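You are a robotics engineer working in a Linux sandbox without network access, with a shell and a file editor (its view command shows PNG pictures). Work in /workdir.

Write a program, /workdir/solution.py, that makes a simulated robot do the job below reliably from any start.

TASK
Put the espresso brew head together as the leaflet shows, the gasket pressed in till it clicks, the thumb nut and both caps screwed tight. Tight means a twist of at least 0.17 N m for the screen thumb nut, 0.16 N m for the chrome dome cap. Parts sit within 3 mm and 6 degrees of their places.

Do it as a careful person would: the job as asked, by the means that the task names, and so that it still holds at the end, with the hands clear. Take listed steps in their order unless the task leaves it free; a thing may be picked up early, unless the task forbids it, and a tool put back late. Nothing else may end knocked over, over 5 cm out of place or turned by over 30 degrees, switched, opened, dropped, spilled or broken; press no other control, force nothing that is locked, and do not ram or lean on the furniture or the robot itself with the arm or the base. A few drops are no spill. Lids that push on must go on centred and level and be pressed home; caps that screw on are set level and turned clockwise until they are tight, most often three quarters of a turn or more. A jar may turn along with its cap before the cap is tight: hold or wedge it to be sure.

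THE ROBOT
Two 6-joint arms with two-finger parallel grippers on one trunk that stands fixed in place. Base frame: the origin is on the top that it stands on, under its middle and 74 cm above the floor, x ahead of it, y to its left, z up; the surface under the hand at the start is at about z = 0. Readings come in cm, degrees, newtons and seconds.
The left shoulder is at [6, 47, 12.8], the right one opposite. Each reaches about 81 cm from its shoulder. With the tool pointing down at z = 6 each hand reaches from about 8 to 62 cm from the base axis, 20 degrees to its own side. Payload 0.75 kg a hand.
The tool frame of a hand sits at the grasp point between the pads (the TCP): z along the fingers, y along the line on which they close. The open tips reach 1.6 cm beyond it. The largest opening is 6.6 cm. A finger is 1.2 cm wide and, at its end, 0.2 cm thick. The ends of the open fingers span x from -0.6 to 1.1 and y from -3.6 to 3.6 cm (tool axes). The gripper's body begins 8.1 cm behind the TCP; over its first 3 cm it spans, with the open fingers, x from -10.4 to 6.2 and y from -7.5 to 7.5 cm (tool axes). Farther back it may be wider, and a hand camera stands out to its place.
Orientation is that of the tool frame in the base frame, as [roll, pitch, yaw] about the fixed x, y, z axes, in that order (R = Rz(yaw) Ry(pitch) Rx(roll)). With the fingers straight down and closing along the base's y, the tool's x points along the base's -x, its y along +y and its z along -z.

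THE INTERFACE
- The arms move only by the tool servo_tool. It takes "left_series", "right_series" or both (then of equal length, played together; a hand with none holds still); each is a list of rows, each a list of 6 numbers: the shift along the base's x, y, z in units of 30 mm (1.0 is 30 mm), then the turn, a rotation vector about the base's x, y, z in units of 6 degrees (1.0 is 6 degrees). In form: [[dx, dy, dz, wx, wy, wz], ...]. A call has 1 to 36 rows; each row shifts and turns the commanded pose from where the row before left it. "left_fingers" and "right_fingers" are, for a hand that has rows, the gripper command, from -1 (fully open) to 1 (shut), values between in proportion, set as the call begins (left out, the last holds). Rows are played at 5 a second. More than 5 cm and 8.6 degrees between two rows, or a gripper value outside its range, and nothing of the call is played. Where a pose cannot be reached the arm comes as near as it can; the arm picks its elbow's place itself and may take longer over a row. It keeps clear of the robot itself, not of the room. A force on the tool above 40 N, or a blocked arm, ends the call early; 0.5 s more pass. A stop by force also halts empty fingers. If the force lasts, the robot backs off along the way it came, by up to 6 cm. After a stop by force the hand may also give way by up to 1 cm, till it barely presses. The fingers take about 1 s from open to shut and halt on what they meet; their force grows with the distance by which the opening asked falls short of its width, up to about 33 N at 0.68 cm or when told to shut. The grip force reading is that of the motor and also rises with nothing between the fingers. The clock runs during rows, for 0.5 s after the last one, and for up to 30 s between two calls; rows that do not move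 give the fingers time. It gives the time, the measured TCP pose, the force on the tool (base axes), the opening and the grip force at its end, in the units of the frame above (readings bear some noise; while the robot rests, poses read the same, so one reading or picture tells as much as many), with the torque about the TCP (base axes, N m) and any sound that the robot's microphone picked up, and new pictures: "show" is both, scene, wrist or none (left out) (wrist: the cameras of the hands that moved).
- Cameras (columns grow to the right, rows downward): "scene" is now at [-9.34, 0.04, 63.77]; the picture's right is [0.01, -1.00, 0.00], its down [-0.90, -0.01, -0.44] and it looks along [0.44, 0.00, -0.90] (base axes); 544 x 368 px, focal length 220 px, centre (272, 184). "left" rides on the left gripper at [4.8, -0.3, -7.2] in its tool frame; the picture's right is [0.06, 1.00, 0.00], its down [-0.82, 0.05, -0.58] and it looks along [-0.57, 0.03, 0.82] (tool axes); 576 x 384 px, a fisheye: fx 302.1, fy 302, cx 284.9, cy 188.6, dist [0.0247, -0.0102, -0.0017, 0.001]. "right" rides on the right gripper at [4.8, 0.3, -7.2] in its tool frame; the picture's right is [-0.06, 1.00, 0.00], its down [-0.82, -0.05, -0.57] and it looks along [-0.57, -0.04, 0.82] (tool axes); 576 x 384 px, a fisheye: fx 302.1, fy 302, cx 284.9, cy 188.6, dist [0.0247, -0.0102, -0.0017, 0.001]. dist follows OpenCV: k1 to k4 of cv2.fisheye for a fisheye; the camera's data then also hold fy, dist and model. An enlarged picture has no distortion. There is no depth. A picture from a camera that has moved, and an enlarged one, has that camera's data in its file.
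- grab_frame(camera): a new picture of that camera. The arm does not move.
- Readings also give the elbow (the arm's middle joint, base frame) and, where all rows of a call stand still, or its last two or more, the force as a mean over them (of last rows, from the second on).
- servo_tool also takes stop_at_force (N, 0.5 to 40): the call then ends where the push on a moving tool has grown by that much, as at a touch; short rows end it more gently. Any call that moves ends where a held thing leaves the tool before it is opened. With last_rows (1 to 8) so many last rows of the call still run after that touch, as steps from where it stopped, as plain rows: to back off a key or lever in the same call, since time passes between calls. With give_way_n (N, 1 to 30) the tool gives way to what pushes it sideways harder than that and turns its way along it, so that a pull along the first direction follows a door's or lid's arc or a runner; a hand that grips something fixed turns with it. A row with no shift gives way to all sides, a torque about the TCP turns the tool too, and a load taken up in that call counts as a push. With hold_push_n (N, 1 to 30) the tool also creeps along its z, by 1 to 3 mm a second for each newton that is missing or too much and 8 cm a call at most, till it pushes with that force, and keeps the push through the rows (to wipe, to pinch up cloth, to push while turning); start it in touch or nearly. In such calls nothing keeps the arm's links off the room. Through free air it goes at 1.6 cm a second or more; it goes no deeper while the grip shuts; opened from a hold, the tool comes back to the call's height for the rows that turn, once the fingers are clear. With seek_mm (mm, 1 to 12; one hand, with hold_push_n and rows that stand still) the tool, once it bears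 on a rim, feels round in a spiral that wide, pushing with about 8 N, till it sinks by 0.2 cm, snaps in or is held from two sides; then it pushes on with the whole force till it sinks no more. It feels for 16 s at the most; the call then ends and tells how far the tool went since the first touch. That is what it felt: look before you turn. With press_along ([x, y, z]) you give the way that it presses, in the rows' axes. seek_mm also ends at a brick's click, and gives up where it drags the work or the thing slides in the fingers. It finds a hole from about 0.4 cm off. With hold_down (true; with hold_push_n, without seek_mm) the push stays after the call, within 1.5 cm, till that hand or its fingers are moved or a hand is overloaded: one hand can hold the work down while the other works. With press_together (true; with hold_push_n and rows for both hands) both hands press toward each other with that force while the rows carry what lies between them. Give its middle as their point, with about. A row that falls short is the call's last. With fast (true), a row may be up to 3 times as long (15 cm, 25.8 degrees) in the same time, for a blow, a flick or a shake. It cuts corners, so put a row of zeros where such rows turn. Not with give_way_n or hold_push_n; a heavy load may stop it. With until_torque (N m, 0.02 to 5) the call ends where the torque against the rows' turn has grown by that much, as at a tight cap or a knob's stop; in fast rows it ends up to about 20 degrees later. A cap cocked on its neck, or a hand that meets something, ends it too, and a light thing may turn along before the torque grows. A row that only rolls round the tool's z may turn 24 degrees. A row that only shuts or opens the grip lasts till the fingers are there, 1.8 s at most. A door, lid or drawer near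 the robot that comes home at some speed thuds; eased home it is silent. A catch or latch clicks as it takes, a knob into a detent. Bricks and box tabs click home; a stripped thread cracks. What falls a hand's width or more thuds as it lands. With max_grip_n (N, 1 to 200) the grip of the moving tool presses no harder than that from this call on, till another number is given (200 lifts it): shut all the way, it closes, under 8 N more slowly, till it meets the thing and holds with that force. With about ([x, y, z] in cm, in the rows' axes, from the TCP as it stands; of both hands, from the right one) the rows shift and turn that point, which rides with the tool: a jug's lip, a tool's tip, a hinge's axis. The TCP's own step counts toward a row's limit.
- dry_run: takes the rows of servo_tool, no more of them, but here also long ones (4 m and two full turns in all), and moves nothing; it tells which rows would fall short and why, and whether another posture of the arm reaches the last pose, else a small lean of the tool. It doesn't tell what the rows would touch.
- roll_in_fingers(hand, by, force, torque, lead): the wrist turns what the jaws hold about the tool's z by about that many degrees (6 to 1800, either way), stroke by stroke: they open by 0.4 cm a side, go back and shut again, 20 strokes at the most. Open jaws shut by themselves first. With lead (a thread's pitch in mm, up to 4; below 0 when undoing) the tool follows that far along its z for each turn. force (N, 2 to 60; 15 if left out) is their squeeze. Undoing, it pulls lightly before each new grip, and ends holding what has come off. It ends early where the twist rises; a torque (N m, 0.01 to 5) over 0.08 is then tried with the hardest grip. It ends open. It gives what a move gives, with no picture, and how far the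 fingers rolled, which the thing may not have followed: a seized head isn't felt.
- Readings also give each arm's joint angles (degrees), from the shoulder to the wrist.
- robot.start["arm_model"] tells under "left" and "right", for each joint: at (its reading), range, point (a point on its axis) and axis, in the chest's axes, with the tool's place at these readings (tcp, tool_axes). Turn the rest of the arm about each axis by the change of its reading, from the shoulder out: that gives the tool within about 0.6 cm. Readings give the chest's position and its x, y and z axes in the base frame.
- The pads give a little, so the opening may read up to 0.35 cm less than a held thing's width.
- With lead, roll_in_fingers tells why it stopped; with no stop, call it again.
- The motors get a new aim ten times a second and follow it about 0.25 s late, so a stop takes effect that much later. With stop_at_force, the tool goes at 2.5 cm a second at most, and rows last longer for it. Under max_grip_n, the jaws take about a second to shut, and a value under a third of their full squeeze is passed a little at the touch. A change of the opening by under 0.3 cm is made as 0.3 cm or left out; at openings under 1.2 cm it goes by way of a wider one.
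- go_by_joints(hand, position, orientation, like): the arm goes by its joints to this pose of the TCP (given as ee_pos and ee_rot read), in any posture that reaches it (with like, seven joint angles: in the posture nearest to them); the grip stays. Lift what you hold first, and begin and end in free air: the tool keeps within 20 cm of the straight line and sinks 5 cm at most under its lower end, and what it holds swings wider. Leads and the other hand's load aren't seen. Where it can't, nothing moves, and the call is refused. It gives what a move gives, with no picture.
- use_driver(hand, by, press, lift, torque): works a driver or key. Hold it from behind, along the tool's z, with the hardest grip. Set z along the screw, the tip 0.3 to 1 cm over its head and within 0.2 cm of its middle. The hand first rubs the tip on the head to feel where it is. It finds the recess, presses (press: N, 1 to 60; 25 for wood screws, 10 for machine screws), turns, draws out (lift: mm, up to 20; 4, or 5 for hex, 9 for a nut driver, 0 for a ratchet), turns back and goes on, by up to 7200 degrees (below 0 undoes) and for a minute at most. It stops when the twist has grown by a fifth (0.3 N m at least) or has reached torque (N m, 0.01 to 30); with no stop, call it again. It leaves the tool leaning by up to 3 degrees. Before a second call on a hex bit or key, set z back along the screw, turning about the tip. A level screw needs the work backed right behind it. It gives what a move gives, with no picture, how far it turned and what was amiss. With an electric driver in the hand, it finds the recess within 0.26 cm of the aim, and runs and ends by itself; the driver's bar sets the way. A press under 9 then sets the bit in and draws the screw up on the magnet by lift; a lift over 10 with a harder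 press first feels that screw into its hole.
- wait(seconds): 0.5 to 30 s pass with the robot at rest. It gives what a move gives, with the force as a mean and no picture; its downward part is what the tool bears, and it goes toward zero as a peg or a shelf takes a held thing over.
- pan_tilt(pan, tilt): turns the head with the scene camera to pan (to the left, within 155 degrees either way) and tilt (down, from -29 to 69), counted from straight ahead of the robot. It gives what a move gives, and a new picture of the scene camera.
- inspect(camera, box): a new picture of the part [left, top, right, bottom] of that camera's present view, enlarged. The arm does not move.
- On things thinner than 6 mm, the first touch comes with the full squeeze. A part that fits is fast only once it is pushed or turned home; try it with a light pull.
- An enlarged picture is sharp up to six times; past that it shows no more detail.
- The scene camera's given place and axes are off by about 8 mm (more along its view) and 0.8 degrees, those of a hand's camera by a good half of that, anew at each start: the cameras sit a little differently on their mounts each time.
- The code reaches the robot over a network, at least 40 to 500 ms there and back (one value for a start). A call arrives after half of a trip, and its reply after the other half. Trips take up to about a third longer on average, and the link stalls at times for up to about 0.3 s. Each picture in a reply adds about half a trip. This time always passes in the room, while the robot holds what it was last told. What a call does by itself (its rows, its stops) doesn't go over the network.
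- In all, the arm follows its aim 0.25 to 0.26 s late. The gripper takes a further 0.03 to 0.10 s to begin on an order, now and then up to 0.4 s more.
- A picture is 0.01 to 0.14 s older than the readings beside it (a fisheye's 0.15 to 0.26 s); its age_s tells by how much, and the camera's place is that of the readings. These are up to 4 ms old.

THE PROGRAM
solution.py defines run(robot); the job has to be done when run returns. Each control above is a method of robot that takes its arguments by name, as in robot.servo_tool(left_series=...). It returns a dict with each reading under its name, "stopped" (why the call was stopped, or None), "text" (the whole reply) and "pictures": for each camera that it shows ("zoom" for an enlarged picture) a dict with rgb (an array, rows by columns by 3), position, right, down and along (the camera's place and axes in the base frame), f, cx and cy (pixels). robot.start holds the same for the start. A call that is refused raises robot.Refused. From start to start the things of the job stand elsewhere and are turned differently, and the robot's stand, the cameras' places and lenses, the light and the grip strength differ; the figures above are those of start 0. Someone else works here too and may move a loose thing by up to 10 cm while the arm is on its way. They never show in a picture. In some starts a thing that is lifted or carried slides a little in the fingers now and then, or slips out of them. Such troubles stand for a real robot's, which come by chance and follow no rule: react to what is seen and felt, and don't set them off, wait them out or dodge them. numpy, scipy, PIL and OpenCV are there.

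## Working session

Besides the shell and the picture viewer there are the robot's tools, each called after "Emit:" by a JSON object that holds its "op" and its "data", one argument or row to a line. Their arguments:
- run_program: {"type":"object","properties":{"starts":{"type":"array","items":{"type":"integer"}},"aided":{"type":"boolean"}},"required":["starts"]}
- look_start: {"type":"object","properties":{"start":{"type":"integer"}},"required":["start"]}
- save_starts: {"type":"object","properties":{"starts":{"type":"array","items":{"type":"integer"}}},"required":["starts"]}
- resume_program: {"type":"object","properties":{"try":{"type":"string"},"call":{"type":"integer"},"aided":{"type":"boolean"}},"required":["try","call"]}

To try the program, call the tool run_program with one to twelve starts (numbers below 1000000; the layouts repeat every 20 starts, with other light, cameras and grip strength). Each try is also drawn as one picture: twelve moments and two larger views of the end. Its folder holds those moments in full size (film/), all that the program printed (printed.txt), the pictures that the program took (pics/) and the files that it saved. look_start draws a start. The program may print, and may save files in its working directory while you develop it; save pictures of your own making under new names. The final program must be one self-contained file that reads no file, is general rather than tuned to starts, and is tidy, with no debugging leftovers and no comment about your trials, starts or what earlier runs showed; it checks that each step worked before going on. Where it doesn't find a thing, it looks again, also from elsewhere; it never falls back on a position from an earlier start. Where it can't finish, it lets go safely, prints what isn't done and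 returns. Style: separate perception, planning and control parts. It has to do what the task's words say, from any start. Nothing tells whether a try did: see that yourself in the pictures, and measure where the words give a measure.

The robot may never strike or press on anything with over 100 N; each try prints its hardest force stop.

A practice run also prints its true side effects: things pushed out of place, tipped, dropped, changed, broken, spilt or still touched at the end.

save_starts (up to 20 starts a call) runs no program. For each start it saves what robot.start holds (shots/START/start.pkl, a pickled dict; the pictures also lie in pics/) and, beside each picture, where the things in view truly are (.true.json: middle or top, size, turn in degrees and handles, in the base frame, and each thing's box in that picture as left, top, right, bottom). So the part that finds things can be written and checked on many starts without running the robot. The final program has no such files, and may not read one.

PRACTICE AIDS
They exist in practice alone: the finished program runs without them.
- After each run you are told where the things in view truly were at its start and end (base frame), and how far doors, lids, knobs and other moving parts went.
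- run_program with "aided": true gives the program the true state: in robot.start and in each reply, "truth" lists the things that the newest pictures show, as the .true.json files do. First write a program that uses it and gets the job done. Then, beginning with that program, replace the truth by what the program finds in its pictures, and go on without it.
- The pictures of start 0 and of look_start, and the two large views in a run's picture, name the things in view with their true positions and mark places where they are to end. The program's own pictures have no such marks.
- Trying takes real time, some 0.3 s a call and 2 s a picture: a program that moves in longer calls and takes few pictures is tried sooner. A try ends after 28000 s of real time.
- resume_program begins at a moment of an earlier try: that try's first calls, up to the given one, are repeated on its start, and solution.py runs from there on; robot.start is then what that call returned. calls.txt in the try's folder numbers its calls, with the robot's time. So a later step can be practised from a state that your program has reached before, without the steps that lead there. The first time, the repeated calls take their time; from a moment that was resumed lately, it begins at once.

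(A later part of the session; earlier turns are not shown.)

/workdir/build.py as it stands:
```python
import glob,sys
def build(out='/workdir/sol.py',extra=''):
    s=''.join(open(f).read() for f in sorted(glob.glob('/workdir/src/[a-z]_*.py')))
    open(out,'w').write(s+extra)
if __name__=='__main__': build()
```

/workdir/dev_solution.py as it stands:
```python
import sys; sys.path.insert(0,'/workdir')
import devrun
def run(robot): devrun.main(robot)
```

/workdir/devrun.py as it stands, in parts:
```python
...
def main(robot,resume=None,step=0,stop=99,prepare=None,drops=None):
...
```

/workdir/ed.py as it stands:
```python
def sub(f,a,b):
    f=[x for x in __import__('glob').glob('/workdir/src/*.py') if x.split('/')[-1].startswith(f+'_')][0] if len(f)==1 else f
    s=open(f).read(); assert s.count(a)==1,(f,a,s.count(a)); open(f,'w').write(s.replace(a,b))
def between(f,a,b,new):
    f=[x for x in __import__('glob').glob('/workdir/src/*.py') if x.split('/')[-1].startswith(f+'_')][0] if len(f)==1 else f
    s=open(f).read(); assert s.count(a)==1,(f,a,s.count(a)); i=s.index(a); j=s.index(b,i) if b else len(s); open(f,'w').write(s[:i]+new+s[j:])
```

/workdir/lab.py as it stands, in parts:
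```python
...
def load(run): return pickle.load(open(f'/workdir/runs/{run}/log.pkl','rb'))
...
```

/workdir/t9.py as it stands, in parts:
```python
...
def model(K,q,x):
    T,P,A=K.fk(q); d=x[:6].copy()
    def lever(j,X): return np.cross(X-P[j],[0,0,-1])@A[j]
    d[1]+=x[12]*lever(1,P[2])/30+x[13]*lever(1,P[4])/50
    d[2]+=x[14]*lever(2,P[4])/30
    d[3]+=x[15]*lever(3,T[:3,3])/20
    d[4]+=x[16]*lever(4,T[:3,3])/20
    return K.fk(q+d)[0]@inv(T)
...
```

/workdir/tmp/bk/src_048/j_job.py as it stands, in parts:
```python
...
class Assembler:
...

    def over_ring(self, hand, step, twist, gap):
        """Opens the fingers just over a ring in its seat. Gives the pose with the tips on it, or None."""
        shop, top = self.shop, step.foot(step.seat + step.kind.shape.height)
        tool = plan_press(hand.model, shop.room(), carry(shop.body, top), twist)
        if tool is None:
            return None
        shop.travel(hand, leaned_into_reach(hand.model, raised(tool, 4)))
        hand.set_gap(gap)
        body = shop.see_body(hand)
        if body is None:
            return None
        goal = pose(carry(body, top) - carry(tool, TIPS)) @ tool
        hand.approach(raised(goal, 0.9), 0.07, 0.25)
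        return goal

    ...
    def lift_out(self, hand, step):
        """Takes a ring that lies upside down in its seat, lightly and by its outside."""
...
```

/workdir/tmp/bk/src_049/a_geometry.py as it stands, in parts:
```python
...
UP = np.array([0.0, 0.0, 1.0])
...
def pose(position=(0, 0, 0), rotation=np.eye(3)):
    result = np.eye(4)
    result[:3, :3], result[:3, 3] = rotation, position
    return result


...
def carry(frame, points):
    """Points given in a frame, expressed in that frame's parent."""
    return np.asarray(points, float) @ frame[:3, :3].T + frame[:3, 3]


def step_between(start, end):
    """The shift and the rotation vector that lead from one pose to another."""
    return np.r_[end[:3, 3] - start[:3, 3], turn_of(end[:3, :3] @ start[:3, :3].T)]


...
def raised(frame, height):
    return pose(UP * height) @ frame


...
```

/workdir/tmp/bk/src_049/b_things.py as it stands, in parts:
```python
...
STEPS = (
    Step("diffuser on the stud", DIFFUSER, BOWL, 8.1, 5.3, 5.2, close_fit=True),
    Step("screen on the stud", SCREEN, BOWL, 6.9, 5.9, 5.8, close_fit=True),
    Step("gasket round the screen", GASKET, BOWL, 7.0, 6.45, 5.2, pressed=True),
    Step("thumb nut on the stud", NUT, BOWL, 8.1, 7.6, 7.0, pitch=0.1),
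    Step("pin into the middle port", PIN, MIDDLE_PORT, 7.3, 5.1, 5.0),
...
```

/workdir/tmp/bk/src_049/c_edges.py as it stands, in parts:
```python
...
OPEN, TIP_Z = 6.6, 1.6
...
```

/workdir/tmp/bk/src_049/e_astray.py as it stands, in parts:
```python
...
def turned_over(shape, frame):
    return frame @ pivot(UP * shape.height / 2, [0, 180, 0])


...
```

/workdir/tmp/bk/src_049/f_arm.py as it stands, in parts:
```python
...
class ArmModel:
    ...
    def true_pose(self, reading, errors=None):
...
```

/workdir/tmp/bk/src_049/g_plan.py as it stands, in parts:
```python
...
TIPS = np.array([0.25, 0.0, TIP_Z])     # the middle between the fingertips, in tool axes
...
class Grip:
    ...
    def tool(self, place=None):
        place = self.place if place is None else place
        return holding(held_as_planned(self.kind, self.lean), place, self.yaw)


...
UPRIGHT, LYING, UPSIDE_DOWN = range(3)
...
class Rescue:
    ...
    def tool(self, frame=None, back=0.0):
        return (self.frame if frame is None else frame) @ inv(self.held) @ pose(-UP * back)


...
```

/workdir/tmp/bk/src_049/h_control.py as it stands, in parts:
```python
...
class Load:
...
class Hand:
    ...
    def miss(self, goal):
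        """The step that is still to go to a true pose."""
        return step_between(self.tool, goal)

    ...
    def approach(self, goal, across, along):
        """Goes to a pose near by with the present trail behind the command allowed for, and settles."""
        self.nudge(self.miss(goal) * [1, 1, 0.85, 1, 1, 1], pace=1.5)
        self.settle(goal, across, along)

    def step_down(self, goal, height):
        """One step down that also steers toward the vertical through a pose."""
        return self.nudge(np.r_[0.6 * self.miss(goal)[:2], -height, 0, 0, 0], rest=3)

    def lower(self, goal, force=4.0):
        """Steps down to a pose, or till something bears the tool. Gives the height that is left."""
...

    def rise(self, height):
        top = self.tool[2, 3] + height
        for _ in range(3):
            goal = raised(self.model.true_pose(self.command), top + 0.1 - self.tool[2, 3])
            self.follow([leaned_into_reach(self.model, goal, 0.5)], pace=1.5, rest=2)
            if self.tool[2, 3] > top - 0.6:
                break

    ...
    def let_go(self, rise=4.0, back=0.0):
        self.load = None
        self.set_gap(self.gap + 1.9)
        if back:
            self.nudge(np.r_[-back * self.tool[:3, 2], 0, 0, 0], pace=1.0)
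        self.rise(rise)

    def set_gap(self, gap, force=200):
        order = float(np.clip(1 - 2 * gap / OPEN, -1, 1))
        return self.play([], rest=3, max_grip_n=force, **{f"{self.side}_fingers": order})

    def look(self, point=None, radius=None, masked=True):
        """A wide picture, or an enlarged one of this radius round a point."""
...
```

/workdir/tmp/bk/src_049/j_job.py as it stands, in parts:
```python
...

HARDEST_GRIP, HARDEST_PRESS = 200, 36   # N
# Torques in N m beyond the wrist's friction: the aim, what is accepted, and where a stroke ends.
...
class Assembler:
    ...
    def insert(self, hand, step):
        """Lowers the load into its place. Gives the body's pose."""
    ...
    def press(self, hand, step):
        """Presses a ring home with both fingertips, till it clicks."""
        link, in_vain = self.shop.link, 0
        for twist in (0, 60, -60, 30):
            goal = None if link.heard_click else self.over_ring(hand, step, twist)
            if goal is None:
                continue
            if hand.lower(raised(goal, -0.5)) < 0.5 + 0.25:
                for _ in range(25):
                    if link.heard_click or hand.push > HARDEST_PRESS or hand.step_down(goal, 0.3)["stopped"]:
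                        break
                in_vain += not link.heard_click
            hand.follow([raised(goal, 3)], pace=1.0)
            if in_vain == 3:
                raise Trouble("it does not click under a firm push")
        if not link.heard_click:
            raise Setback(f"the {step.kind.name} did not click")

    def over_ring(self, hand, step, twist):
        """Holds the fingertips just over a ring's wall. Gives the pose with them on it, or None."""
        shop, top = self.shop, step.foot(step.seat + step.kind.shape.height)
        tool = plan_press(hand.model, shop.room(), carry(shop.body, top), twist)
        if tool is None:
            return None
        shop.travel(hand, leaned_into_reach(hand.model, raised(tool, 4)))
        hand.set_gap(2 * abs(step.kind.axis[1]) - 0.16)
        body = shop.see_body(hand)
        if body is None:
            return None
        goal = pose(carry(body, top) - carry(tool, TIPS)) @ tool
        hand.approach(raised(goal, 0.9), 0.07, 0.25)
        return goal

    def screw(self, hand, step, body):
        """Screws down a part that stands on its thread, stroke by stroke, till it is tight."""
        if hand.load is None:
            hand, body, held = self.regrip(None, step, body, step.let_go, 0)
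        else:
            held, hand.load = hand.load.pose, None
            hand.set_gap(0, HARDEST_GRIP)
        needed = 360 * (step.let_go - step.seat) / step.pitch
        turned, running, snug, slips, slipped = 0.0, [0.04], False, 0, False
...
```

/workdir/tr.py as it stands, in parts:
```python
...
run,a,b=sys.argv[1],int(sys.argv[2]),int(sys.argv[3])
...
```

View /workdir/runs/049_start102/film.png

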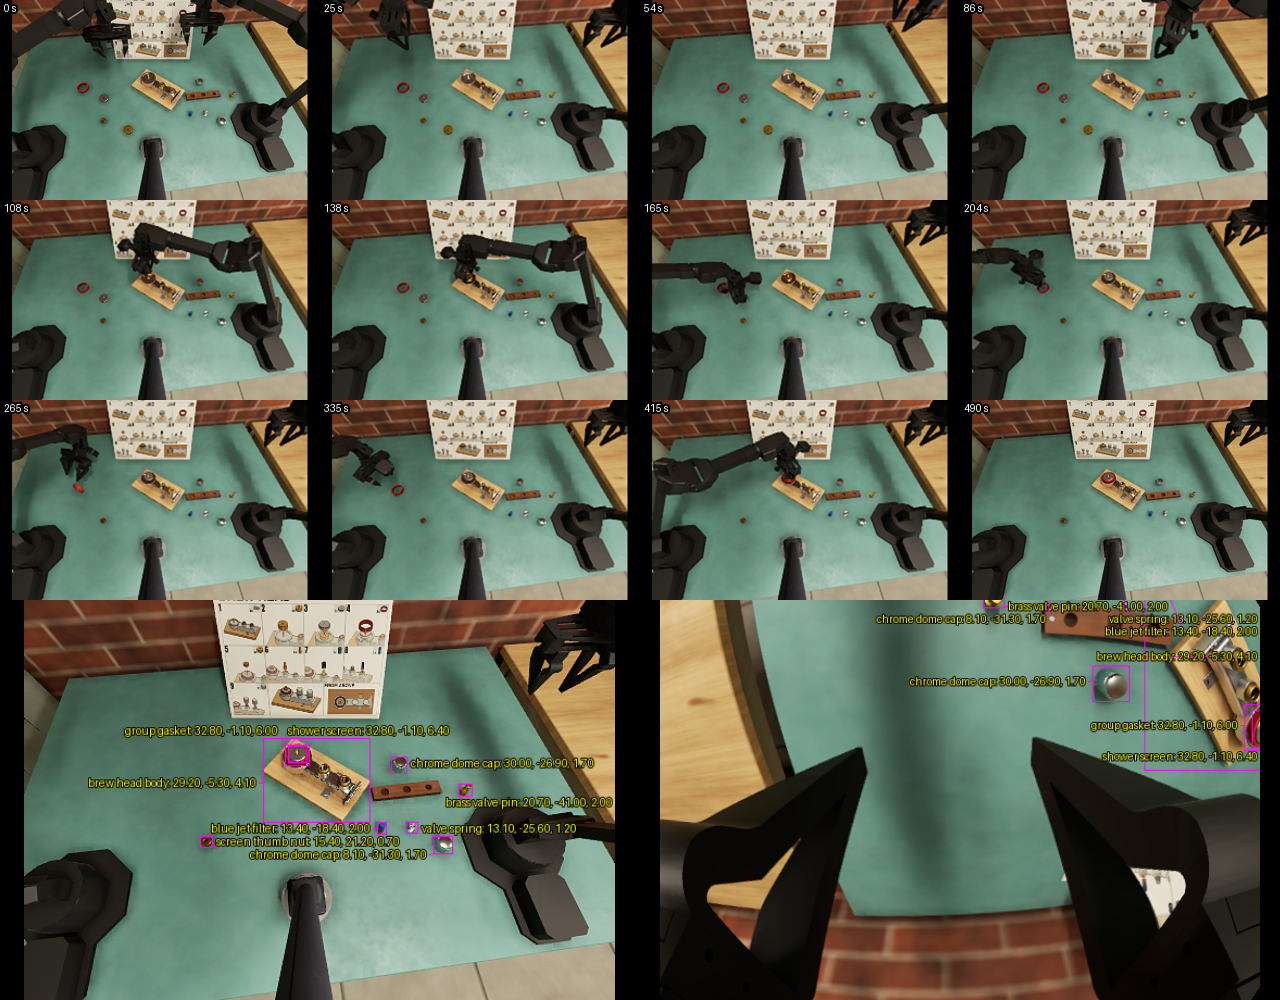

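```bash
cd /workdir && ls runs/049_start102/pics | grep png | tr '\n' ' '; sed -n 150,260p runs/049_start102/calls.txt | awk '{printf "%s:%s:%s  ", $1,$2,substr($4,1,4)}'; cat mont.py | head -20
```

```text
000_left.png 000_right.png 000_scene.png 012_zoom.png 015_zoom.png 019_zoom.png 022_zoom.png 026_zoom.png 029_zoom.png 033_zoom.png 036_zoom.png 043_zoom.png 046_zoom.png 050_zoom.png 053_zoom.png 057_zoom.png 060_zoom.png 064_zoom.png 067_zoom.png 074_zoom.png 075_zoom.png 078_zoom.png 089_zoom.png 093_zoom.png 094_zoom.png 120_zoom.png 121_zoom.png 130_zoom.png 131_zoom.png 134_zoom.png 138_zoom.png 142_zoom.png 143_zoom.png 155_zoom.png 156_zoom.png 162_zoom.png 163_zoom.png 166_zoom.png 175_zoom.png 182_zoom.png 188_zoom.png 193_zoom.png 199_zoom.png 204_zoom.png 211_zoom.png 218_zoom.png 221_zoom.png 228_zoom.png 243_zoom.png 248_zoom.png 254_zoom.png 259_zoom.png 264_zoom.png 271_zoom.png 277_zoom.png 278_zoom.png 281_zoom.png 284_zoom.png 287_zoom.png 288_zoom.png 305_zoom.png 335_zoom.png 360_zoom.png 150:208.9:serv  151:209.0:dry_  152:209.1:dry_  153:211.2:serv  154:213.2:serv  155:213.3:insp  156:213.5:dry_  157:213.7:dry_  158:218.3:serv  159:219.5:serv  160:219.5:insp  161:219.9:dry_  162:220.2:dry_  163:227.8:serv  164:229.0:serv  165:229.0:insp  166:229.4:dry_  167:229.6:dry_  168:234.6:serv  169:235.7:serv  170:235.8:insp  171:236.0:dry_  172:236.2:dry_  173:241.4:serv  174:242.5:serv  175:242.6:insp  176:242.9:dry_  177:243.2:dry_  178:251.0:serv  179:252.0:serv  180:253.2:serv  181:253.2:insp  182:259.9:dry_  183:260.2:dry_  184:260.4:dry_  185:265.2:serv  186:266.9:serv  187:267.0:insp  188:268.3:serv  189:269.2:serv  190:269.3:insp  191:270.6:serv  192:271.6:serv  193:273.5:serv  194:273.8:dry_  195:279.9:serv  196:280.0:insp  197:281.3:serv  198:282.3:serv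  199:283.6:serv  200:285.0:serv  201:286.4:serv  202:287.7:serv  203:288.7:serv  204:290.0:serv  205:291.6:serv  206:291.8:dry_  207:291.9:dry_  208:295.7:serv  209:297.4:serv  210:297.5:insp  211:297.7:dry_  212:297.9:dry_  213:302.5:serv  214:303.6:serv  215:303.7:insp  216:304.1:dry_  217:304.4:dry_  218:312.1:serv  219:313.2:serv  220:313.2:insp  221:313.6:dry_  222:313.8:dry_  223:318.8:serv  224:319.9:serv  225:320.0:insp  226:320.2:dry_  227:320.4:dry_  228:325.6:serv  229:326.8:serv  230:326.8:insp  231:327.2:dry_  232:327.5:dry_  233:335.3:serv  234:336.2:serv  235:337.4:serv  236:337.5:insp  237:348.7:dry_  238:348.9:dry_  239:353.9:serv  240:355.6:serv  241:355.6:insp  242:355.8:insp  243:357.4:serv  244:358.3:serv  245:358.4:insp  246:359.6:serv  247:361.8:serv  248:361.9:insp  249:362.2:dry_  250:367.4:serv  251:367.5:insp  252:367.6:insp  253:369.0:serv  254:369.9:serv  255:370.9:serv  256:371.8:serv  257:372.8:serv  258:373.7:serv  259:374.7:serv  260:375.6:serv  import sys, cv2, numpy as np
# usage: mont.py out cols scale files...
out,cols,sc=sys.argv[1],int(sys.argv[2]),float(sys.argv[3])
ims=[]
for f in sys.argv[4:]:
    im=cv2.imread(f)
    im=cv2.resize(im,None,fx=sc,fy=sc,interpolation=cv2.INTER_CUBIC if sc>1 else cv2.INTER_AREA)
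    cv2.putText(im,f.split('/')[-1][:-4],(3,12),cv2.FONT_HERSHEY_SIMPLEX,0.4,(0,255,255),1)
    ims.append(im)
h=max(i.shape[0] for i in ims); w=max(i.shape[1] for i in ims)
rows=(len(ims)+cols-1)//cols
M=np.zeros((rows*h,cols*w,3),np.uint8)
for k,im in enumerate(ims):
    M[k//cols*h:k//cols*h+im.shape[0],k%cols*w:k%cols*w+im.shape[1]]=im
cv2.imwrite(out,M)
```

```bash
cd /workdir && P=runs/049_start102/pics; python3 mont.py tmp/m.png 4 0.6 $P/{155,156,162,163,166,175,193,199,204,211,218,221,228,259,264,277}_zoom.png; python3 -c "
import cv2;print(cv2.imread('tmp/m.png').shape)"
```

```text
(1384, 1384, 3)
```

View /workdir/tmp/m.png

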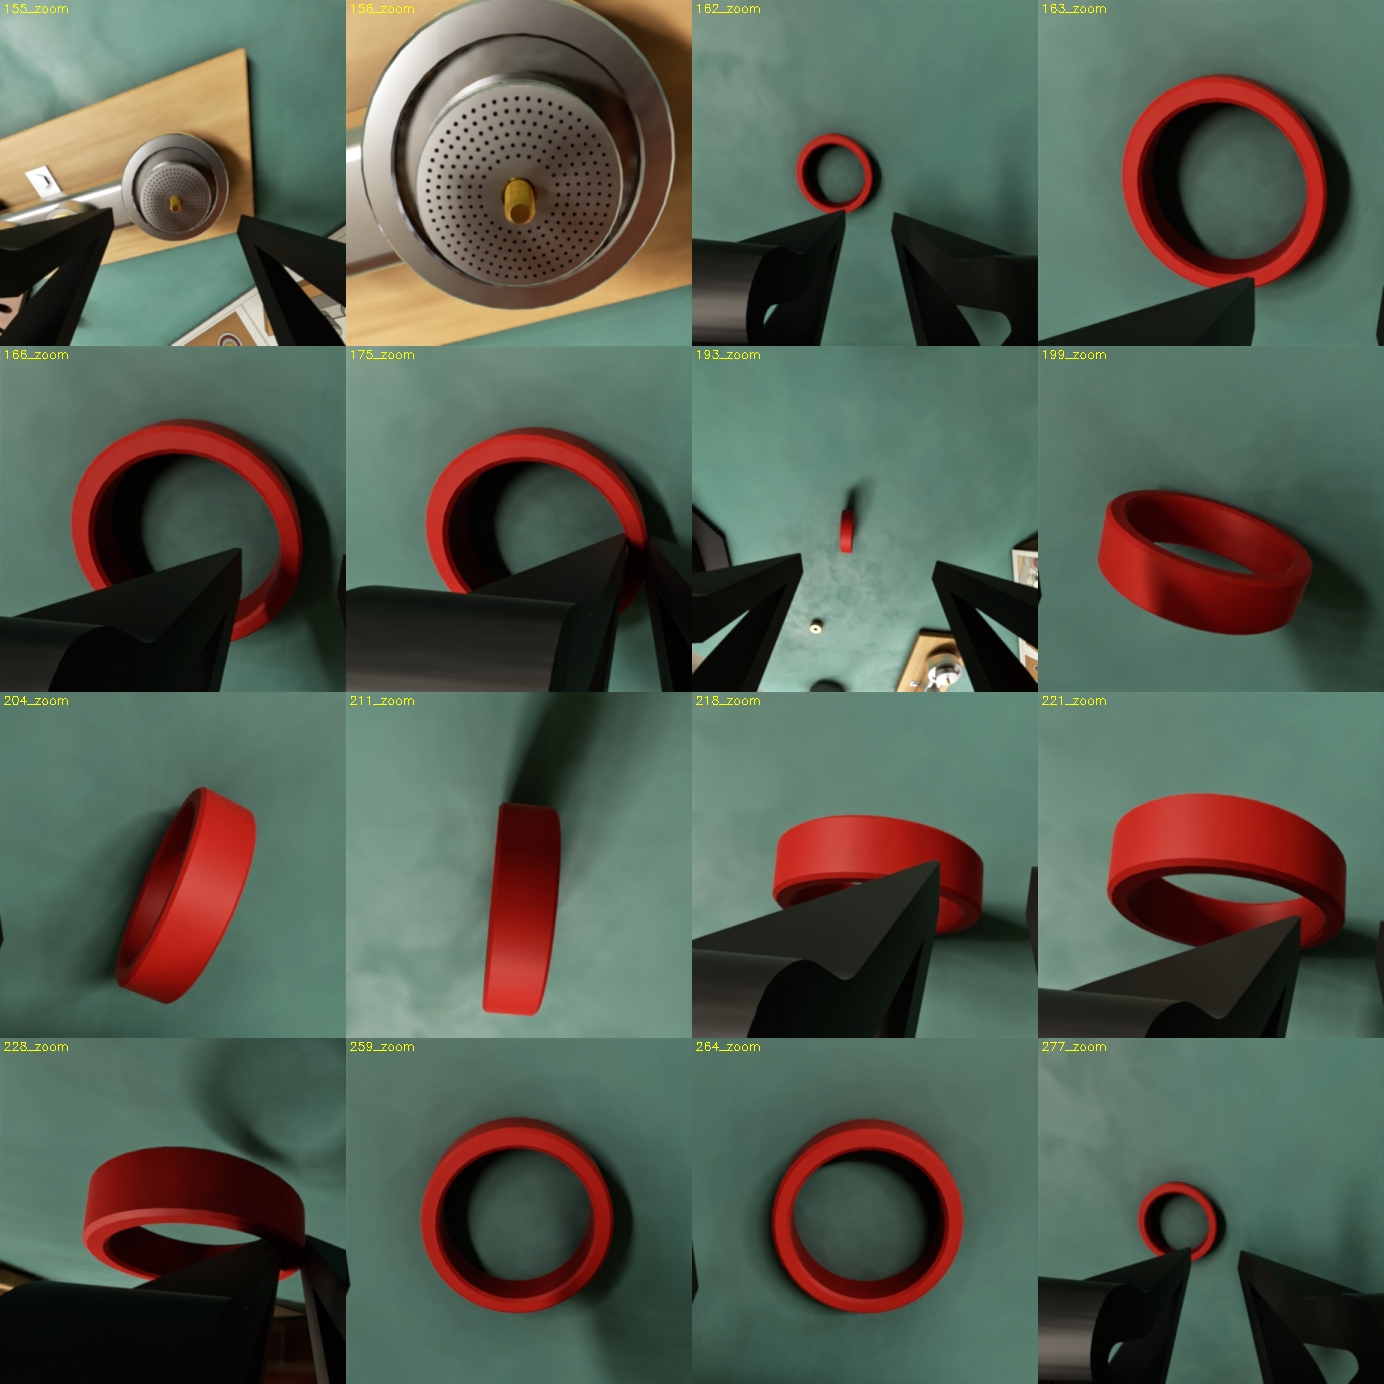

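```bash
cd /workdir && cat > /tmp/a.py <<'E'
import cv2,numpy as np
P='runs/049_start102/pics/'
out=[]
for n in (163,259,278,166,264,281):
    im=cv2.imread(P+'%d_zoom.png'%n).astype(np.float32)
    red=(im[...,2]>1.6*im[...,1])&(im[...,2]>40)
    ys,xs=np.nonzero(red); c=im[max(0,ys.min()-10):ys.max()+10,max(0,xs.min()-10):xs.max()+10]
    g=cv2.GaussianBlur(c[...,2],(0,0),0.8); hi=np.percentile(g[red[max(0,ys.min()-10):ys.max()+10,max(0,xs.min()-10):xs.max()+10]],99)
    g=np.clip((g-0.55*hi)/(0.5*hi)*255,0,255).astype(np.uint8)
    out.append(cv2.resize(g,(600,600),interpolation=cv2.INTER_CUBIC))
cv2.imwrite('tmp/m.png',np.vstack([np.hstack(out[:3]),np.hstack(out[3:])]))
E
python3 /tmp/a.py && echo ok
```

```text
ok
```

View /workdir/tmp/m.png

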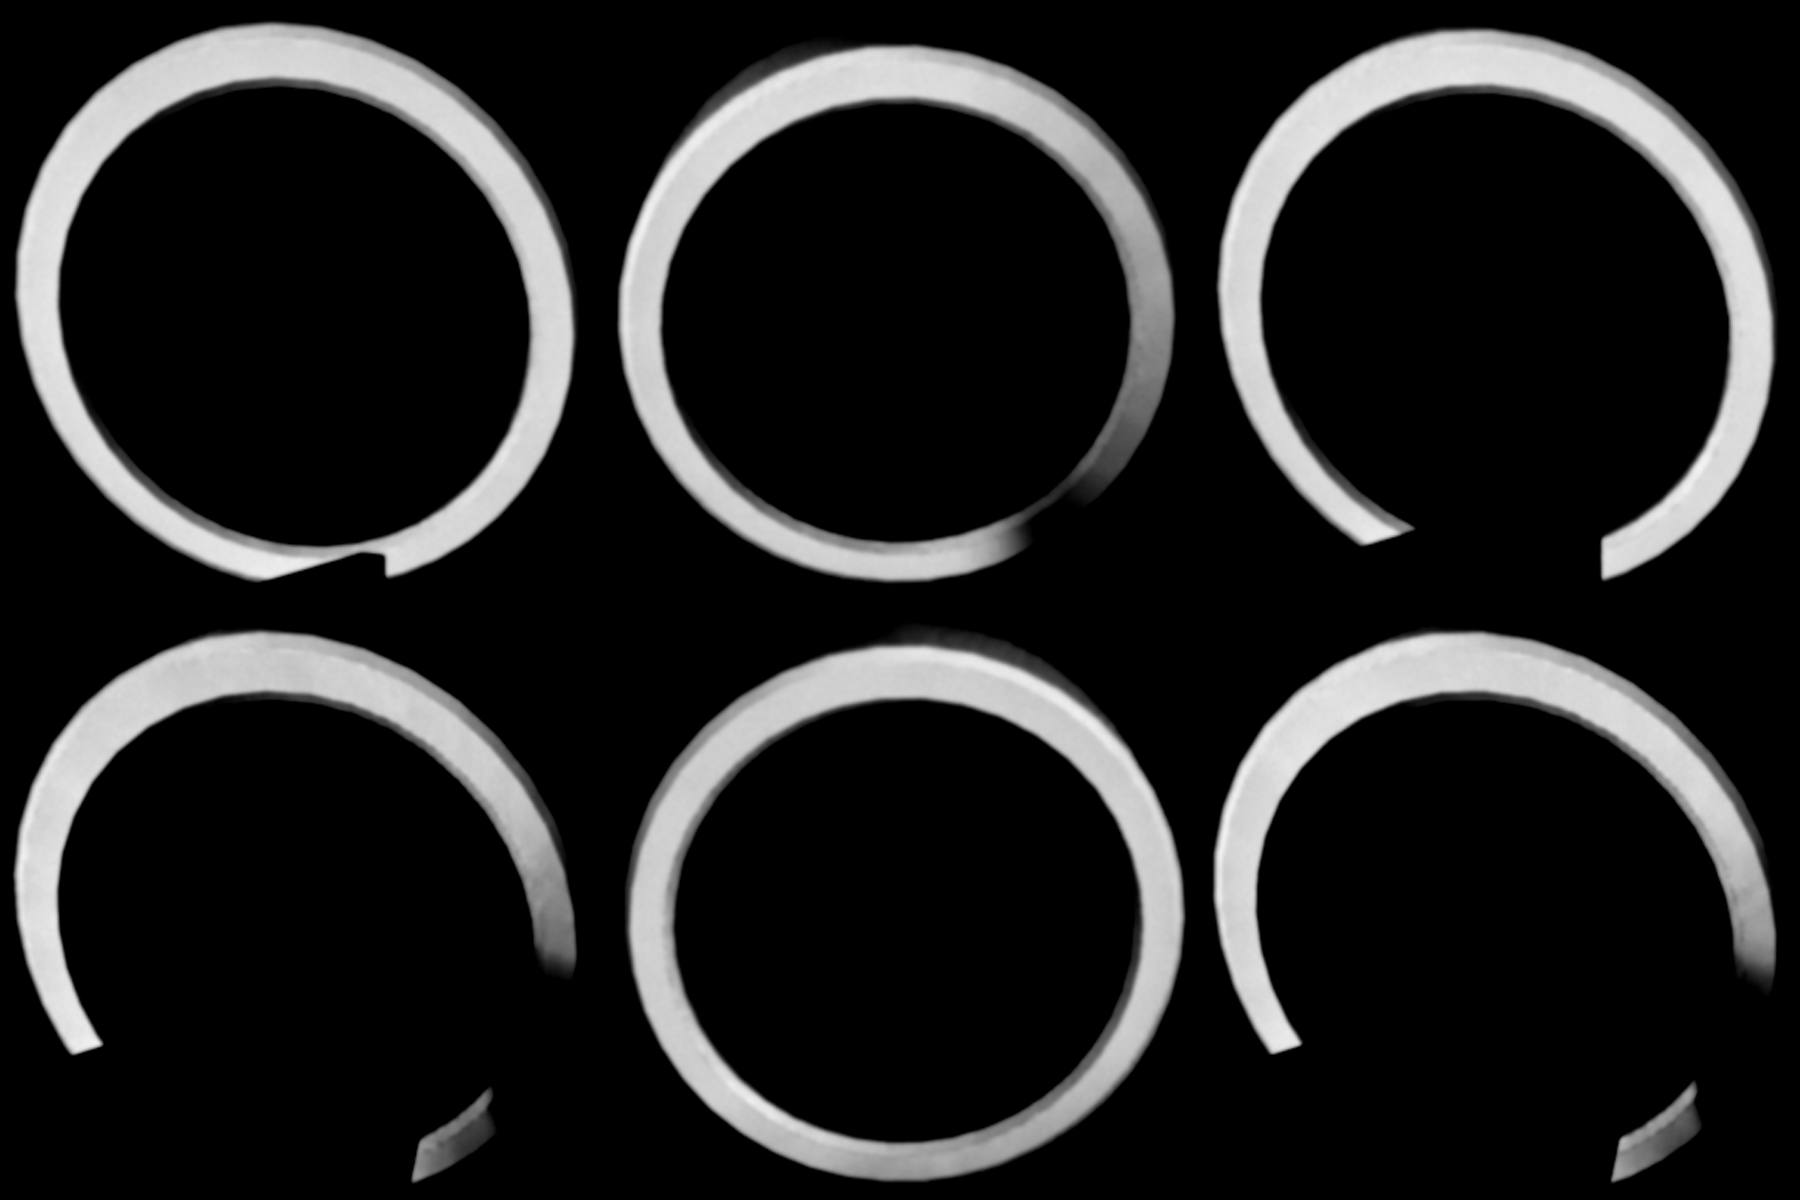

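```bash
cd /workdir && cat tr.py; grep -n "lift_out\|did not click" runs/048_start53/printed.txt | head -5; cat > /tmp/a.py <<'E'
import pickle,numpy as np
L=pickle.load(open('runs/048_start53/log.pkl','rb'))
k=[i for i,l in enumerate(L) if 'lift_out' in l['tag']]
first=[i for i in k if i<k[0]+25]
for i in first[3:]+[first[-1]+1,first[-1]+2]:
    l=L[i]; r=l['reply']
    if l['name']=='dry_run': continue
    s='left' if 'left_series' in l['args'] or l['args'].get('camera')=='left' else 'right'
    st=l['state']
    T={t['name'].split()[-1]:(t['centre'],t['tilt']) for t in r.get('truth',[]) if 'gasket' in t['name'] or 'shower' in t['name']}
    print(l['n'],l['tag'][2:30],st[s+'_ee_pos'],st[s+'_ee_rot'],st[s+'_finger_gap'],st[s+'_contact_force'],T)
E
python3 /tmp/a.py; cp dev_solution.py solution.py
```

```text
from lab import *
run,a,b=sys.argv[1],int(sys.argv[2]),int(sys.argv[3])
for l in load(R(run)):
    if a<=l['n']<=b:
        k=l['args']; r=l['reply']
        if l['name']!='servo_tool':
            print(l['n'],l['name'],l['tag'][:40],*[f"{t['name'][-6:]}{t['centre']}t{t['tilt']}" for t in r.get('truth',[]) if len(sys.argv)>4 and any(w in t['name'] for w in sys.argv[4:])]); continue
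        h='left' if 'left_series' in k else 'right'; rows=np.array(k[h+'_series']).sum(0)*[3,3,3,6,6,6]
        print(l['n'],l['tag'].split('<',1)[-1][:18].ljust(18),h[0],np.round(rows,1),r[h+'_ee_pos'],np.round(r[h+'_ee_rot']).astype(int),'F',np.round(r.get(h+'_mean force',r[h+'_contact_force']),1),'T',r[h+'_torque'][2],'g',r[h+'_finger_gap'],r[h+'_gripper_force'],(r['stopped'] or '')[:30],r.get('heard',''))
47:   !! call 396 play<follow<rise<lift_out ['stopped in row 3 (right hand): the held thing left the tool; the commanded pose is now the measured one']
150:   setback in press : the group gasket did not click
151:Setback: the group gasket did not click.
388 look<see_body<over_ring<lift [33.18, -17.17, 12.41] [-177.4, -0.6, -130.7] 6.6 [1.1, -0.5, 2.3] {'screen': ([32.6, -17.3, 6.4], 0), 'gasket': ([32.6, -17.3, 6.0], 180)}
389 play<nudge<approach<over_rin [33.31, -17.14, 9.82] [-177.2, -1.1, -131.3] 6.6 [0.3, -0.2, 3.1] {'screen': ([32.6, -17.3, 6.4], 0), 'gasket': ([32.6, -17.3, 6.0], 180)}
390 play<nudge<settle<approach<o [33.21, -17.05, 9.21] [-177.1, -0.9, -131.0] 6.6 [0.5, 0.3, 1.2] {'screen': ([32.6, -17.3, 6.4], 0), 'gasket': ([32.6, -17.3, 6.0], 180)}
391 play<nudge<settle<lift_out<p [33.03, -17.04, 7.71] [-177.1, -0.9, -130.8] 6.6 [-0.1, -0.3, 1.8] {'screen': ([32.6, -17.3, 6.4], 0), 'gasket': ([32.6, -17.3, 6.0], 180)}
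392 play<nudge<settle<lift_out<p [33.04, -17.0, 7.51] [-177.1, -1.0, -130.8] 6.6 [1.1, -0.3, 1.0] {'screen': ([32.6, -17.3, 6.4], 0), 'gasket': ([32.6, -17.3, 6.0], 180)}
393 play<nudge<settle<lift_out<p [33.06, -17.04, 7.49] [-177.1, -1.0, -130.8] 6.6 [0.8, 0.2, 1.0] {'screen': ([32.6, -17.3, 6.4], 0), 'gasket': ([32.6, -17.3, 6.0], 180)}
394 play<set_gap<lift_out<press< [33.12, -17.06, 7.44] [-177.0, -1.0, -130.5] 5.55 [-0.5, -0.7, 5.7] {'screen': ([32.6, -17.3, 6.4], 0), 'gasket': ([32.6, -17.3, 6.0], 180)}
395 play<follow<rise<lift_out<pr [32.96, -17.38, 10.35] [-176.8, -2.9, -130.7] 5.5 [0.5, -0.4, -2.8] {'screen': ([32.1, -18.2, 7.0], 36), 'gasket': ([32.4, -17.6, 8.7], 176)}
396 play<follow<rise<lift_out<pr [33.05, -17.45, 11.67] [-176.9, -2.8, -131.1] 3.62 [0.0, 0.8, -2.0] {'screen': ([32.1, -18.2, 7.0], 36), 'gasket': ([32.5, -17.5, 8.0], 167)}
```

Emit:
{"op": "run_program", "data": {
  "starts": [102],
  "aided": true
}}

```text
start 102: the program ran to its end; ended at 974 s after 593 calls; force stops 0; side effects: none; picture: runs/050_start102/film.png
truly, at the start (base frame, cm): brew head body middle [29.2, -5.3, 4.1], turned -132.0 degrees; brass diffuser middle [9.8, 10.2, 0.8], turned 113.0 degrees; shower screen middle [27.1, 21.5, 0.6], turned -47.0 degrees; brass valve pin middle [20.7, -41.0, 2.0], turned -132.0 degrees; valve spring middle [13.1, -25.6, 1.2], turned -179.0 degrees; blue jet filter middle [13.4, -18.4, 2.0], turned 157.0 degrees; group gasket middle [34.4, 32.2, 0.8], turned 67.0 degrees; screen thumb nut middle [15.4, 21.2, 0.7], turned 10.0 degrees; chrome dome cap middle [30.0, -26.9, 1.7], turned 52.0 degrees; chrome dome cap middle [8.1, -31.3, 1.7], turned 15.0 degrees; leaflet middle [59.0, -5.9, 13.3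], turned -97.0 degrees
truly, at the end (base frame, cm): brew head body middle [29.1, -5.0, 4.1], turned -130.0 degrees; shower screen middle [32.7, -0.8, 6.4], turned -56.0 degrees; group gasket middle [32.7, -0.8, 6.0], turned 62.0 degrees; screen thumb nut middle [32.7, -0.8, 7.7], turned 35.0 degrees; chrome dome cap middle [27.7, -6.7, 8.3], turned 76.0 degrees; chrome dome cap middle [23.9, -11.1, 8.3], turned -31.0 degrees
                                                                                                                                                                                                                                                                                                                                                                                                                                                                                                                                                                                                                                                                                                                                                                                                                                                                                                                                                                                                                                                                                                                                                                                                                                                                                                                                                                                                                                                                                                                                                                                                                                                                                                                                                                                                                                                                                                                                                                                                                                           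                                                                                                                                                                                                                                                                                                                                                                                                                                                                                                                              
calls 593 pics 106 cpu 84
```

```bash
cd /workdir && cat > /tmp/e.py <<'E'
from ed import *
sub('j','HARDEST_GRIP, HARDEST_PRESS = 200, 36   # N','LIGHT_GRIP, HARDEST_GRIP, HARDEST_PRESS = 4, 200, 36    # N')
sub('j','''self.over_ring(hand, step, twist)
''','''self.over_ring(hand, step, twist, on_wall)
''')
sub('j','''        link, in_vain = self.shop.link, 0
''','''        link, on_wall, in_vain = self.shop.link, 2 * abs(step.kind.axis[1]) - 0.16, 0
''')
sub('j','''    def over_ring(self, hand, step, twist):
        """Holds the fingertips just over a ring's wall. Gives the pose with them on it, or None."""''','''    def over_ring(self, hand, step, twist, gap):
        """Opens the fingers just over a ring in its seat. Gives the pose level with its top, or None."""''')
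sub('j','hand.set_gap(2 * abs(step.kind.axis[1]) - 0.16)','hand.set_gap(gap)')
sub('j','''    def screw(self''','''    def lift_out(self, hand, step, twists=(0, 60, -60, 30)):
        """Draws a ring out of its seat, lightly and dead straight, so that what it surrounds stays."""
        shape = step.kind.shape
        for twist in twists:
            goal = self.over_ring(hand, step, twist, OPEN)
            if goal is None:
                continue
            hand.approach(raised(goal, -0.8), 0.07, 0.1)
            hand.draw_up(raised(goal, -0.65))
            hand.set_gap(0, LIGHT_GRIP)
            if abs(hand.gap - 2 * shape.radius) < 0.6:
                ring = turned_over(shape, pose(carry(goal, TIPS) - UP * shape.height))
                hand.load = Load(step.kind, inv(hand.tool) @ ring, hand.gap, UPSIDE_DOWN)
                hand.draw_up(raised(goal, 1.6))
                return goal
            hand.let_go()

    def screw(self''')
sub('h','''    def rise(self''','''    def draw_up(self, goal):
        """Steps up to a pose, keeping to the vertical through it."""
        for _ in range(30):
            if self.miss(goal)[2] < 0.05:
                break
            self.step_down(goal, -0.2)

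    def rise(self''')
E
PYTHONPATH=. python3 /tmp/e.py && python3 build.py && cat > solution.py <<'E'
import sys; sys.path.insert(0,'/workdir')
import devrun
from devrun import *
def show(r,h,goal,n0):
    for l in r.log[n0:]:
        if l['name']!='servo_tool' or 'draw_up' not in l['tag'] and 'set_gap<lift' not in l['tag']: continue
        s=l['reply']; rd=pose(s[h.side+'_ee_pos'],Rotation.from_euler('xyz',s[h.side+'_ee_rot'],degrees=True).as_matrix())
        T={t['name'].split()[-1]:(t['centre'],t['tilt']) for t in s.get('truth',[]) if 'gasket' in t['name'] or 'shower' in t['name']}
        print('   ',l['n'],-step_between(h.model.true_pose(rd),goal),s[h.side+'_finger_gap'],T.get('screen'),T.get('gasket'))
def prepare(r,shop,a):
    for h in shop.hands: h.command=h.reading; h.load=None
    h=shop.at_work=min(shop.hands,key=lambda h:h.tool[2,3])
    for tw in (0,60,-60):
        n0=len(r.log)
        goal=a.lift_out(h,STEPS[2],(tw,))
        print('TWIST',tw); 
        if goal is None: continue
        show(r,h,goal,n0); h.look(carry(goal,TIPS),4)
        h.lower(raised(goal,-0.6)); h.let_go()
def run(robot): devrun.main(robot,resume='037_start53',step=2,stop=2,prepare=prepare)
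E
python3 tr.py 048_53 380 388
```

```text
380 nudge<step_down<pr r [-0.   0.  -0.3  0.   0.   0. ] [33.28, -17.25, 8.17] [-178    2  169] F [-4.  -4.7 20.8] T -0.1 g 5.03 3.5  
381 nudge<step_down<pr r [-0.  -0.  -0.3  0.   0.   0. ] [33.31, -17.22, 8.18] [-178    2  169] F [-4.5 -4.6 24.7] T -0.11 g 5.03 4.3  
382 nudge<step_down<pr r [-0.1 -0.1 -0.3  0.   0.   0. ] [33.35, -17.2, 8.18] [-179    3  169] F [-5.6 -5.8 31.5] T -0.12 g 5.05 4.0  
383 nudge<step_down<pr r [-0.1 -0.1 -0.3  0.   0.   0. ] [33.37, -17.17, 8.19] [-179    3  169] F [-5.4 -5.9 36.4] T -0.14 g 5.05 4.4  
384 follow<press<do    r [ 0.2 -0.   5.1 -0.2 -0.5  0.2] [33.0, -17.64, 10.06] [-176    1  170] F [ 0.6  0.4 -2.6] T 0.04 g 4.92 0.1  
385 dry_run 2 would_clear<way_to<travel<over_ring<li
386 follow<travel<over r [-0.1  0.2  1.  -1.8  2.8 59.8] [33.16, -17.17, 12.54] [-177   -1 -131] F [0.2 0.3 1.5] T 0.0 g 4.92 0.0  
387 set_gap<over_ring< r [0. 0. 0. 0. 0. 0.] [33.18, -17.17, 12.41] [-177   -1 -131] F [0.3 0.5 1.7] T -0.02 g 6.6 0.1  
388 inspect 2 look<see_body<over_ring<lift_out<press
```

Emit:
{"op": "resume_program", "data": {
  "try": "048_start53",
  "call": 384,
  "aided": true
}}

```text
start 53: the program ran to its end; ended at 732 s after 30 calls; force stops 0; side effects: none; picture: runs/051_start53/film.png
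truly, at the start (base frame, cm): brew head body middle [27.2, -17.6, 4.1], turned -174.0 degrees; brass diffuser middle [22.0, 5.7, 0.8], turned 26.0 degrees; shower screen middle [35.0, -5.1, 0.6], turned 19.0 degrees; brass valve pin middle [27.1, -44.0, 2.0], turned 141.0 degrees; valve spring middle [1.1, -27.6, 1.2], turned 56.0 degrees; blue jet filter middle [30.7, -29.9, 2.0], turned -179.0 degrees; group gasket middle [25.7, 21.0, 0.8], turned -123.0 degrees; screen thumb nut middle [6.2, 23.5, 0.7], turned 28.0 degrees; chrome dome cap middle [18.8, -0.6, 1.7], turned -20.0 degrees; chrome dome cap middle [25.0, -34.2, 1.7], turned -65.0 degrees; leaflet middle [54.3, -14.4, 13.3], turned -95.0 degrees
truly, at the end (base frame, cm): brew head body middle [27.2, -17.8, 4.1], turned -175.0 degrees; brass diffuser middle [32.6, -17.3, 6.0], turned 1.0 degrees; shower screen middle [32.7, -17.3, 6.4], turned 13.0 degrees; brass valve pin middle [27.1, -44.0, 2.0], turned 141.0 degrees; valve spring middle [1.1, -27.6, 1.2], turned 56.0 degrees; blue jet filter middle [30.7, -29.9, 2.0], turned -179.0 degrees; group gasket middle [32.7, -17.3, 6.2], turned -133.0 degrees; screen thumb nut middle [6.2, 23.5, 0.7], turned 28.0 degrees; chrome dome cap middle [18.8, -0.6, 1.7], turned -20.0 degrees; chrome dome cap middle [25.0, -34.2, 1.7], turned -65.0 degrees; leaflet middle [54.3, -14.4, 13.3], turned -95.0 degrees
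                                                                                                                                                                                                                                                                                                                                                                                                                                                                                                                                                                                                                                                                                                                                                                                                                                                                                                                                                                                                                                                                                                                                                                                                                                                                                                                                                                                                                                                                                                                                                                                                                                                                                                                                                                                                                                                                                                                                                                                                                                                                                                                                                                                                                                                                                                                                                                                                                                                                                                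                                                                            
calls 156 pics 2 cpu 1
```

```bash
cd /workdir && grep -v '^ *$' runs/051_start53/printed.txt | cut -c1-200
```

```text
  130 body [1.   0.67] [98, 837] [ 27.38 -17.66   0.  ] yaw -175.1 tilt 0.1 T[27.2, -17.8] z[0.0, 8.1] tilt0 yaw-175.0
TWIST 0
    135 [-0.04 -0.01 -0.81 -0.46 -0.04  0.01] 6.6 ([32.6, -17.3, 6.4], 0) ([32.6, -17.3, 6.0], 180)
    136 [-0.07 -0.04 -0.96 -0.39 -0.11 -0.01] 6.6 ([32.6, -17.3, 6.4], 0) ([32.6, -17.3, 6.0], 180)
    137 [-0.21 -0.19 -0.94 -0.82  0.29  0.22] 6.6 ([32.6, -17.3, 6.4], 0) ([32.6, -17.3, 6.0], 180)
    138 [-0.08 -0.09 -0.67 -0.74  0.23  0.24] 6.6 ([32.6, -17.3, 6.4], 0) ([32.6, -17.3, 6.0], 180)
    139 [-0.05 -0.05 -0.48 -0.73  0.37  0.37] 5.53 ([32.6, -17.3, 6.4], 0) ([32.6, -17.3, 6.0], 180)
    140 [-0.03  0.01 -0.36 -0.8   0.44  0.39] 5.53 ([32.6, -17.3, 6.4], 0) ([32.6, -17.3, 6.1], 180)
    141 [ 0.08 -0.01 -0.15 -0.79  0.44  0.41] 5.53 ([32.7, -17.3, 6.4], 0) ([32.7, -17.3, 6.3], 180)
    142 [ 0.08 -0.06 -0.13 -1.01  0.64  0.43] 5.53 ([32.7, -17.3, 6.4], 0) ([32.7, -17.3, 6.4], 180)
    143 [ 0.06 -0.07 -0.08 -1.08  0.71  0.44] 5.53 ([32.7, -17.3, 6.4], 0) ([32.7, -17.4, 6.4], 180)
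    144 [ 0.07 -0.03  0.07 -1.15  0.79  0.46] 5.53 ([32.7, -17.3, 6.4], 0) ([32.7, -17.3, 6.6], 179)
    145 [ 0.05 -0.03  0.23 -1.22  0.86  0.48] 5.53 ([32.7, -17.3, 6.4], 0) ([32.7, -17.3, 6.7], 179)
    146 [ 0.01 -0.07  0.3  -1.36  0.99  0.49] 5.53 ([32.6, -17.3, 6.4], 0) ([32.6, -17.4, 6.8], 179)
    147 [ 0.01 -0.02  0.49 -1.43  1.07  0.52] 5.53 ([32.6, -17.3, 6.4], 0) ([32.6, -17.3, 7.0], 179)
    148 [ 0.   -0.02  0.61 -1.5   1.14  0.54] 5.53 ([32.6, -17.3, 6.4], 0) ([32.6, -17.3, 7.1], 179)
    149 [-0.01  0.04  0.76 -1.5   1.15  0.55] 5.53 ([32.6, -17.3, 6.4], 0) ([32.6, -17.3, 7.3], 179)
    150 [ 0.02  0.06  0.9  -1.49  1.15  0.56] 5.53 ([32.6, -17.3, 6.4], 0) ([32.6, -17.3, 7.4], 179)
    151 [-0.06 -0.03  1.07 -1.56  1.22  0.58] 5.53 ([32.6, -17.3, 6.4], 0) ([32.5, -17.3, 7.6], 179)
    152 [-0.06  0.01  1.2  -1.63  1.29  0.6 ] 5.53 ([32.6, -17.3, 6.4], 0) ([32.6, -17.3, 7.7], 179)
    153 [-0.    0.06  1.44 -1.55  1.23  0.62] 5.53 ([32.6, -17.3, 6.4], 0) ([32.6, -17.3, 7.9], 179)
    154 [ 0.03  0.1   1.76 -1.4   1.1   0.63] 5.42 ([32.6, -17.3, 6.4], 0) ([32.6, -17.2, 8.1], 179)
   !! call 156 play<nudge<step_down<lower ['stopped in row 3 (right hand): the held thing left the tool; the commanded pose is now the measured one']
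   setback in lower : the group gasket has gone astray
CRASH Traceback (most recent call last):
  File "/workdir/devrun.py", line 148, in main
    if prepare: prepare(r,shop,a)
                ~~~~~~~^^^^^^^^^^
  File "solution.py", line 19, in prepare
    h.lower(raised(goal,-0.6)); h.let_go()
    ~~~~~~~^^^^^^^^^^^^^^^^^^^
  File "/workdir/devrun.py", line 69, in g
    try: out=f(*a,**k)
             ~^^^^^^^^
  File "/workdir/sol.py", line 1715, in lower
    self.step_down(goal, 0.1)
    ~~~~~~~~~~~~~~^^^^^^^^^^^
  File "/workdir/sol.py", line 1711, in step_down
    return self.nudge(np.r_[0.6 * self.miss(goal)[:2], -height, 0, 0, 0], rest=3)
           ~~~~~~~~~~^^^^^^^^^^^^^^^^^^^^^^^^^^^^^^^^^^^^^^^^^^^^^^^^^^^^^^^^^^^^
  File "/workdir/sol.py", line 1692, in nudge
    return self.play([stepped(self.command, step)], **options)
           ~~~~~~~~~^^^^^^^^^^^^^^^^^^^^^^^^^^^^^^^^^^^^^^^^^^
  File "/workdir/sol.py", line 1666, in play
    raise Lost(load.kind, self.tool @ load.pose)
sol.Lost: the group gasket has gone astray
calls 156 pics 2 cpu 1
```

```bash
cd /workdir && python3 - <<'E'
import pickle
L=pickle.load(open('runs/051_start53/log.pkl','rb'))
for l in L:
    if l['n'] in(139,145,152,153,154,155,156):
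        r=l['reply']; s=l['state']
        print(l['n'],l['name'],s['right_ee_pos'],s['right_ee_rot'],s['right_finger_gap'],s['right_gripper_force'],[(t['centre'],t['foot_top_z'],t['tilt'],t.get('size')) for t in r.get('truth',[]) if 'gasket' in t['name']])
E
ls runs/051_start53/own; python3 mont.py tmp/m.png 2 1 runs/051_start53/own/*.png
```

```text
139 servo_tool [33.1, -17.06, 7.81] [-176.9, -1.7, -130.2] 5.53 3.7 [([32.6, -17.3, 6.0], [5.2, 6.7], 180, [5.6, 5.5, 1.5])]
145 servo_tool [33.2, -17.05, 8.53] [-176.9, -2.4, -130.2] 5.53 3.4 [([32.7, -17.3, 6.7], [5.9, 7.5], 179, [5.6, 5.5, 1.5])]
152 servo_tool [33.1, -17.03, 9.5] [-176.9, -3.0, -130.2] 5.53 3.5 [([32.6, -17.3, 7.7], [6.9, 8.5], 179, [5.6, 5.5, 1.5])]
153 servo_tool [33.16, -16.98, 9.74] [-176.9, -2.9, -130.2] 5.53 4.3 [([32.6, -17.3, 7.9], [7.1, 8.8], 179, [5.6, 5.5, 1.5])]
154 servo_tool [33.19, -16.94, 10.06] [-176.9, -2.7, -130.2] 5.42 5.1 [([32.6, -17.2, 8.1], [7.3, 8.9], 179, [5.6, 5.5, 1.5])]
155 inspect [33.19, -16.94, 10.06] [-176.9, -2.7, -130.2] 5.42 5.1 [([32.6, -17.2, 8.1], [7.3, 8.9], 179, [5.6, 5.5, 1.5])]
156 servo_tool [33.25, -16.78, 10.22] [-177.1, -2.1, -130.3] 4.25 0.0 [([32.7, -17.3, 6.2], [5.1, 7.3], 175, [5.6, 5.5, 1.5])]
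130.png
155.png
```

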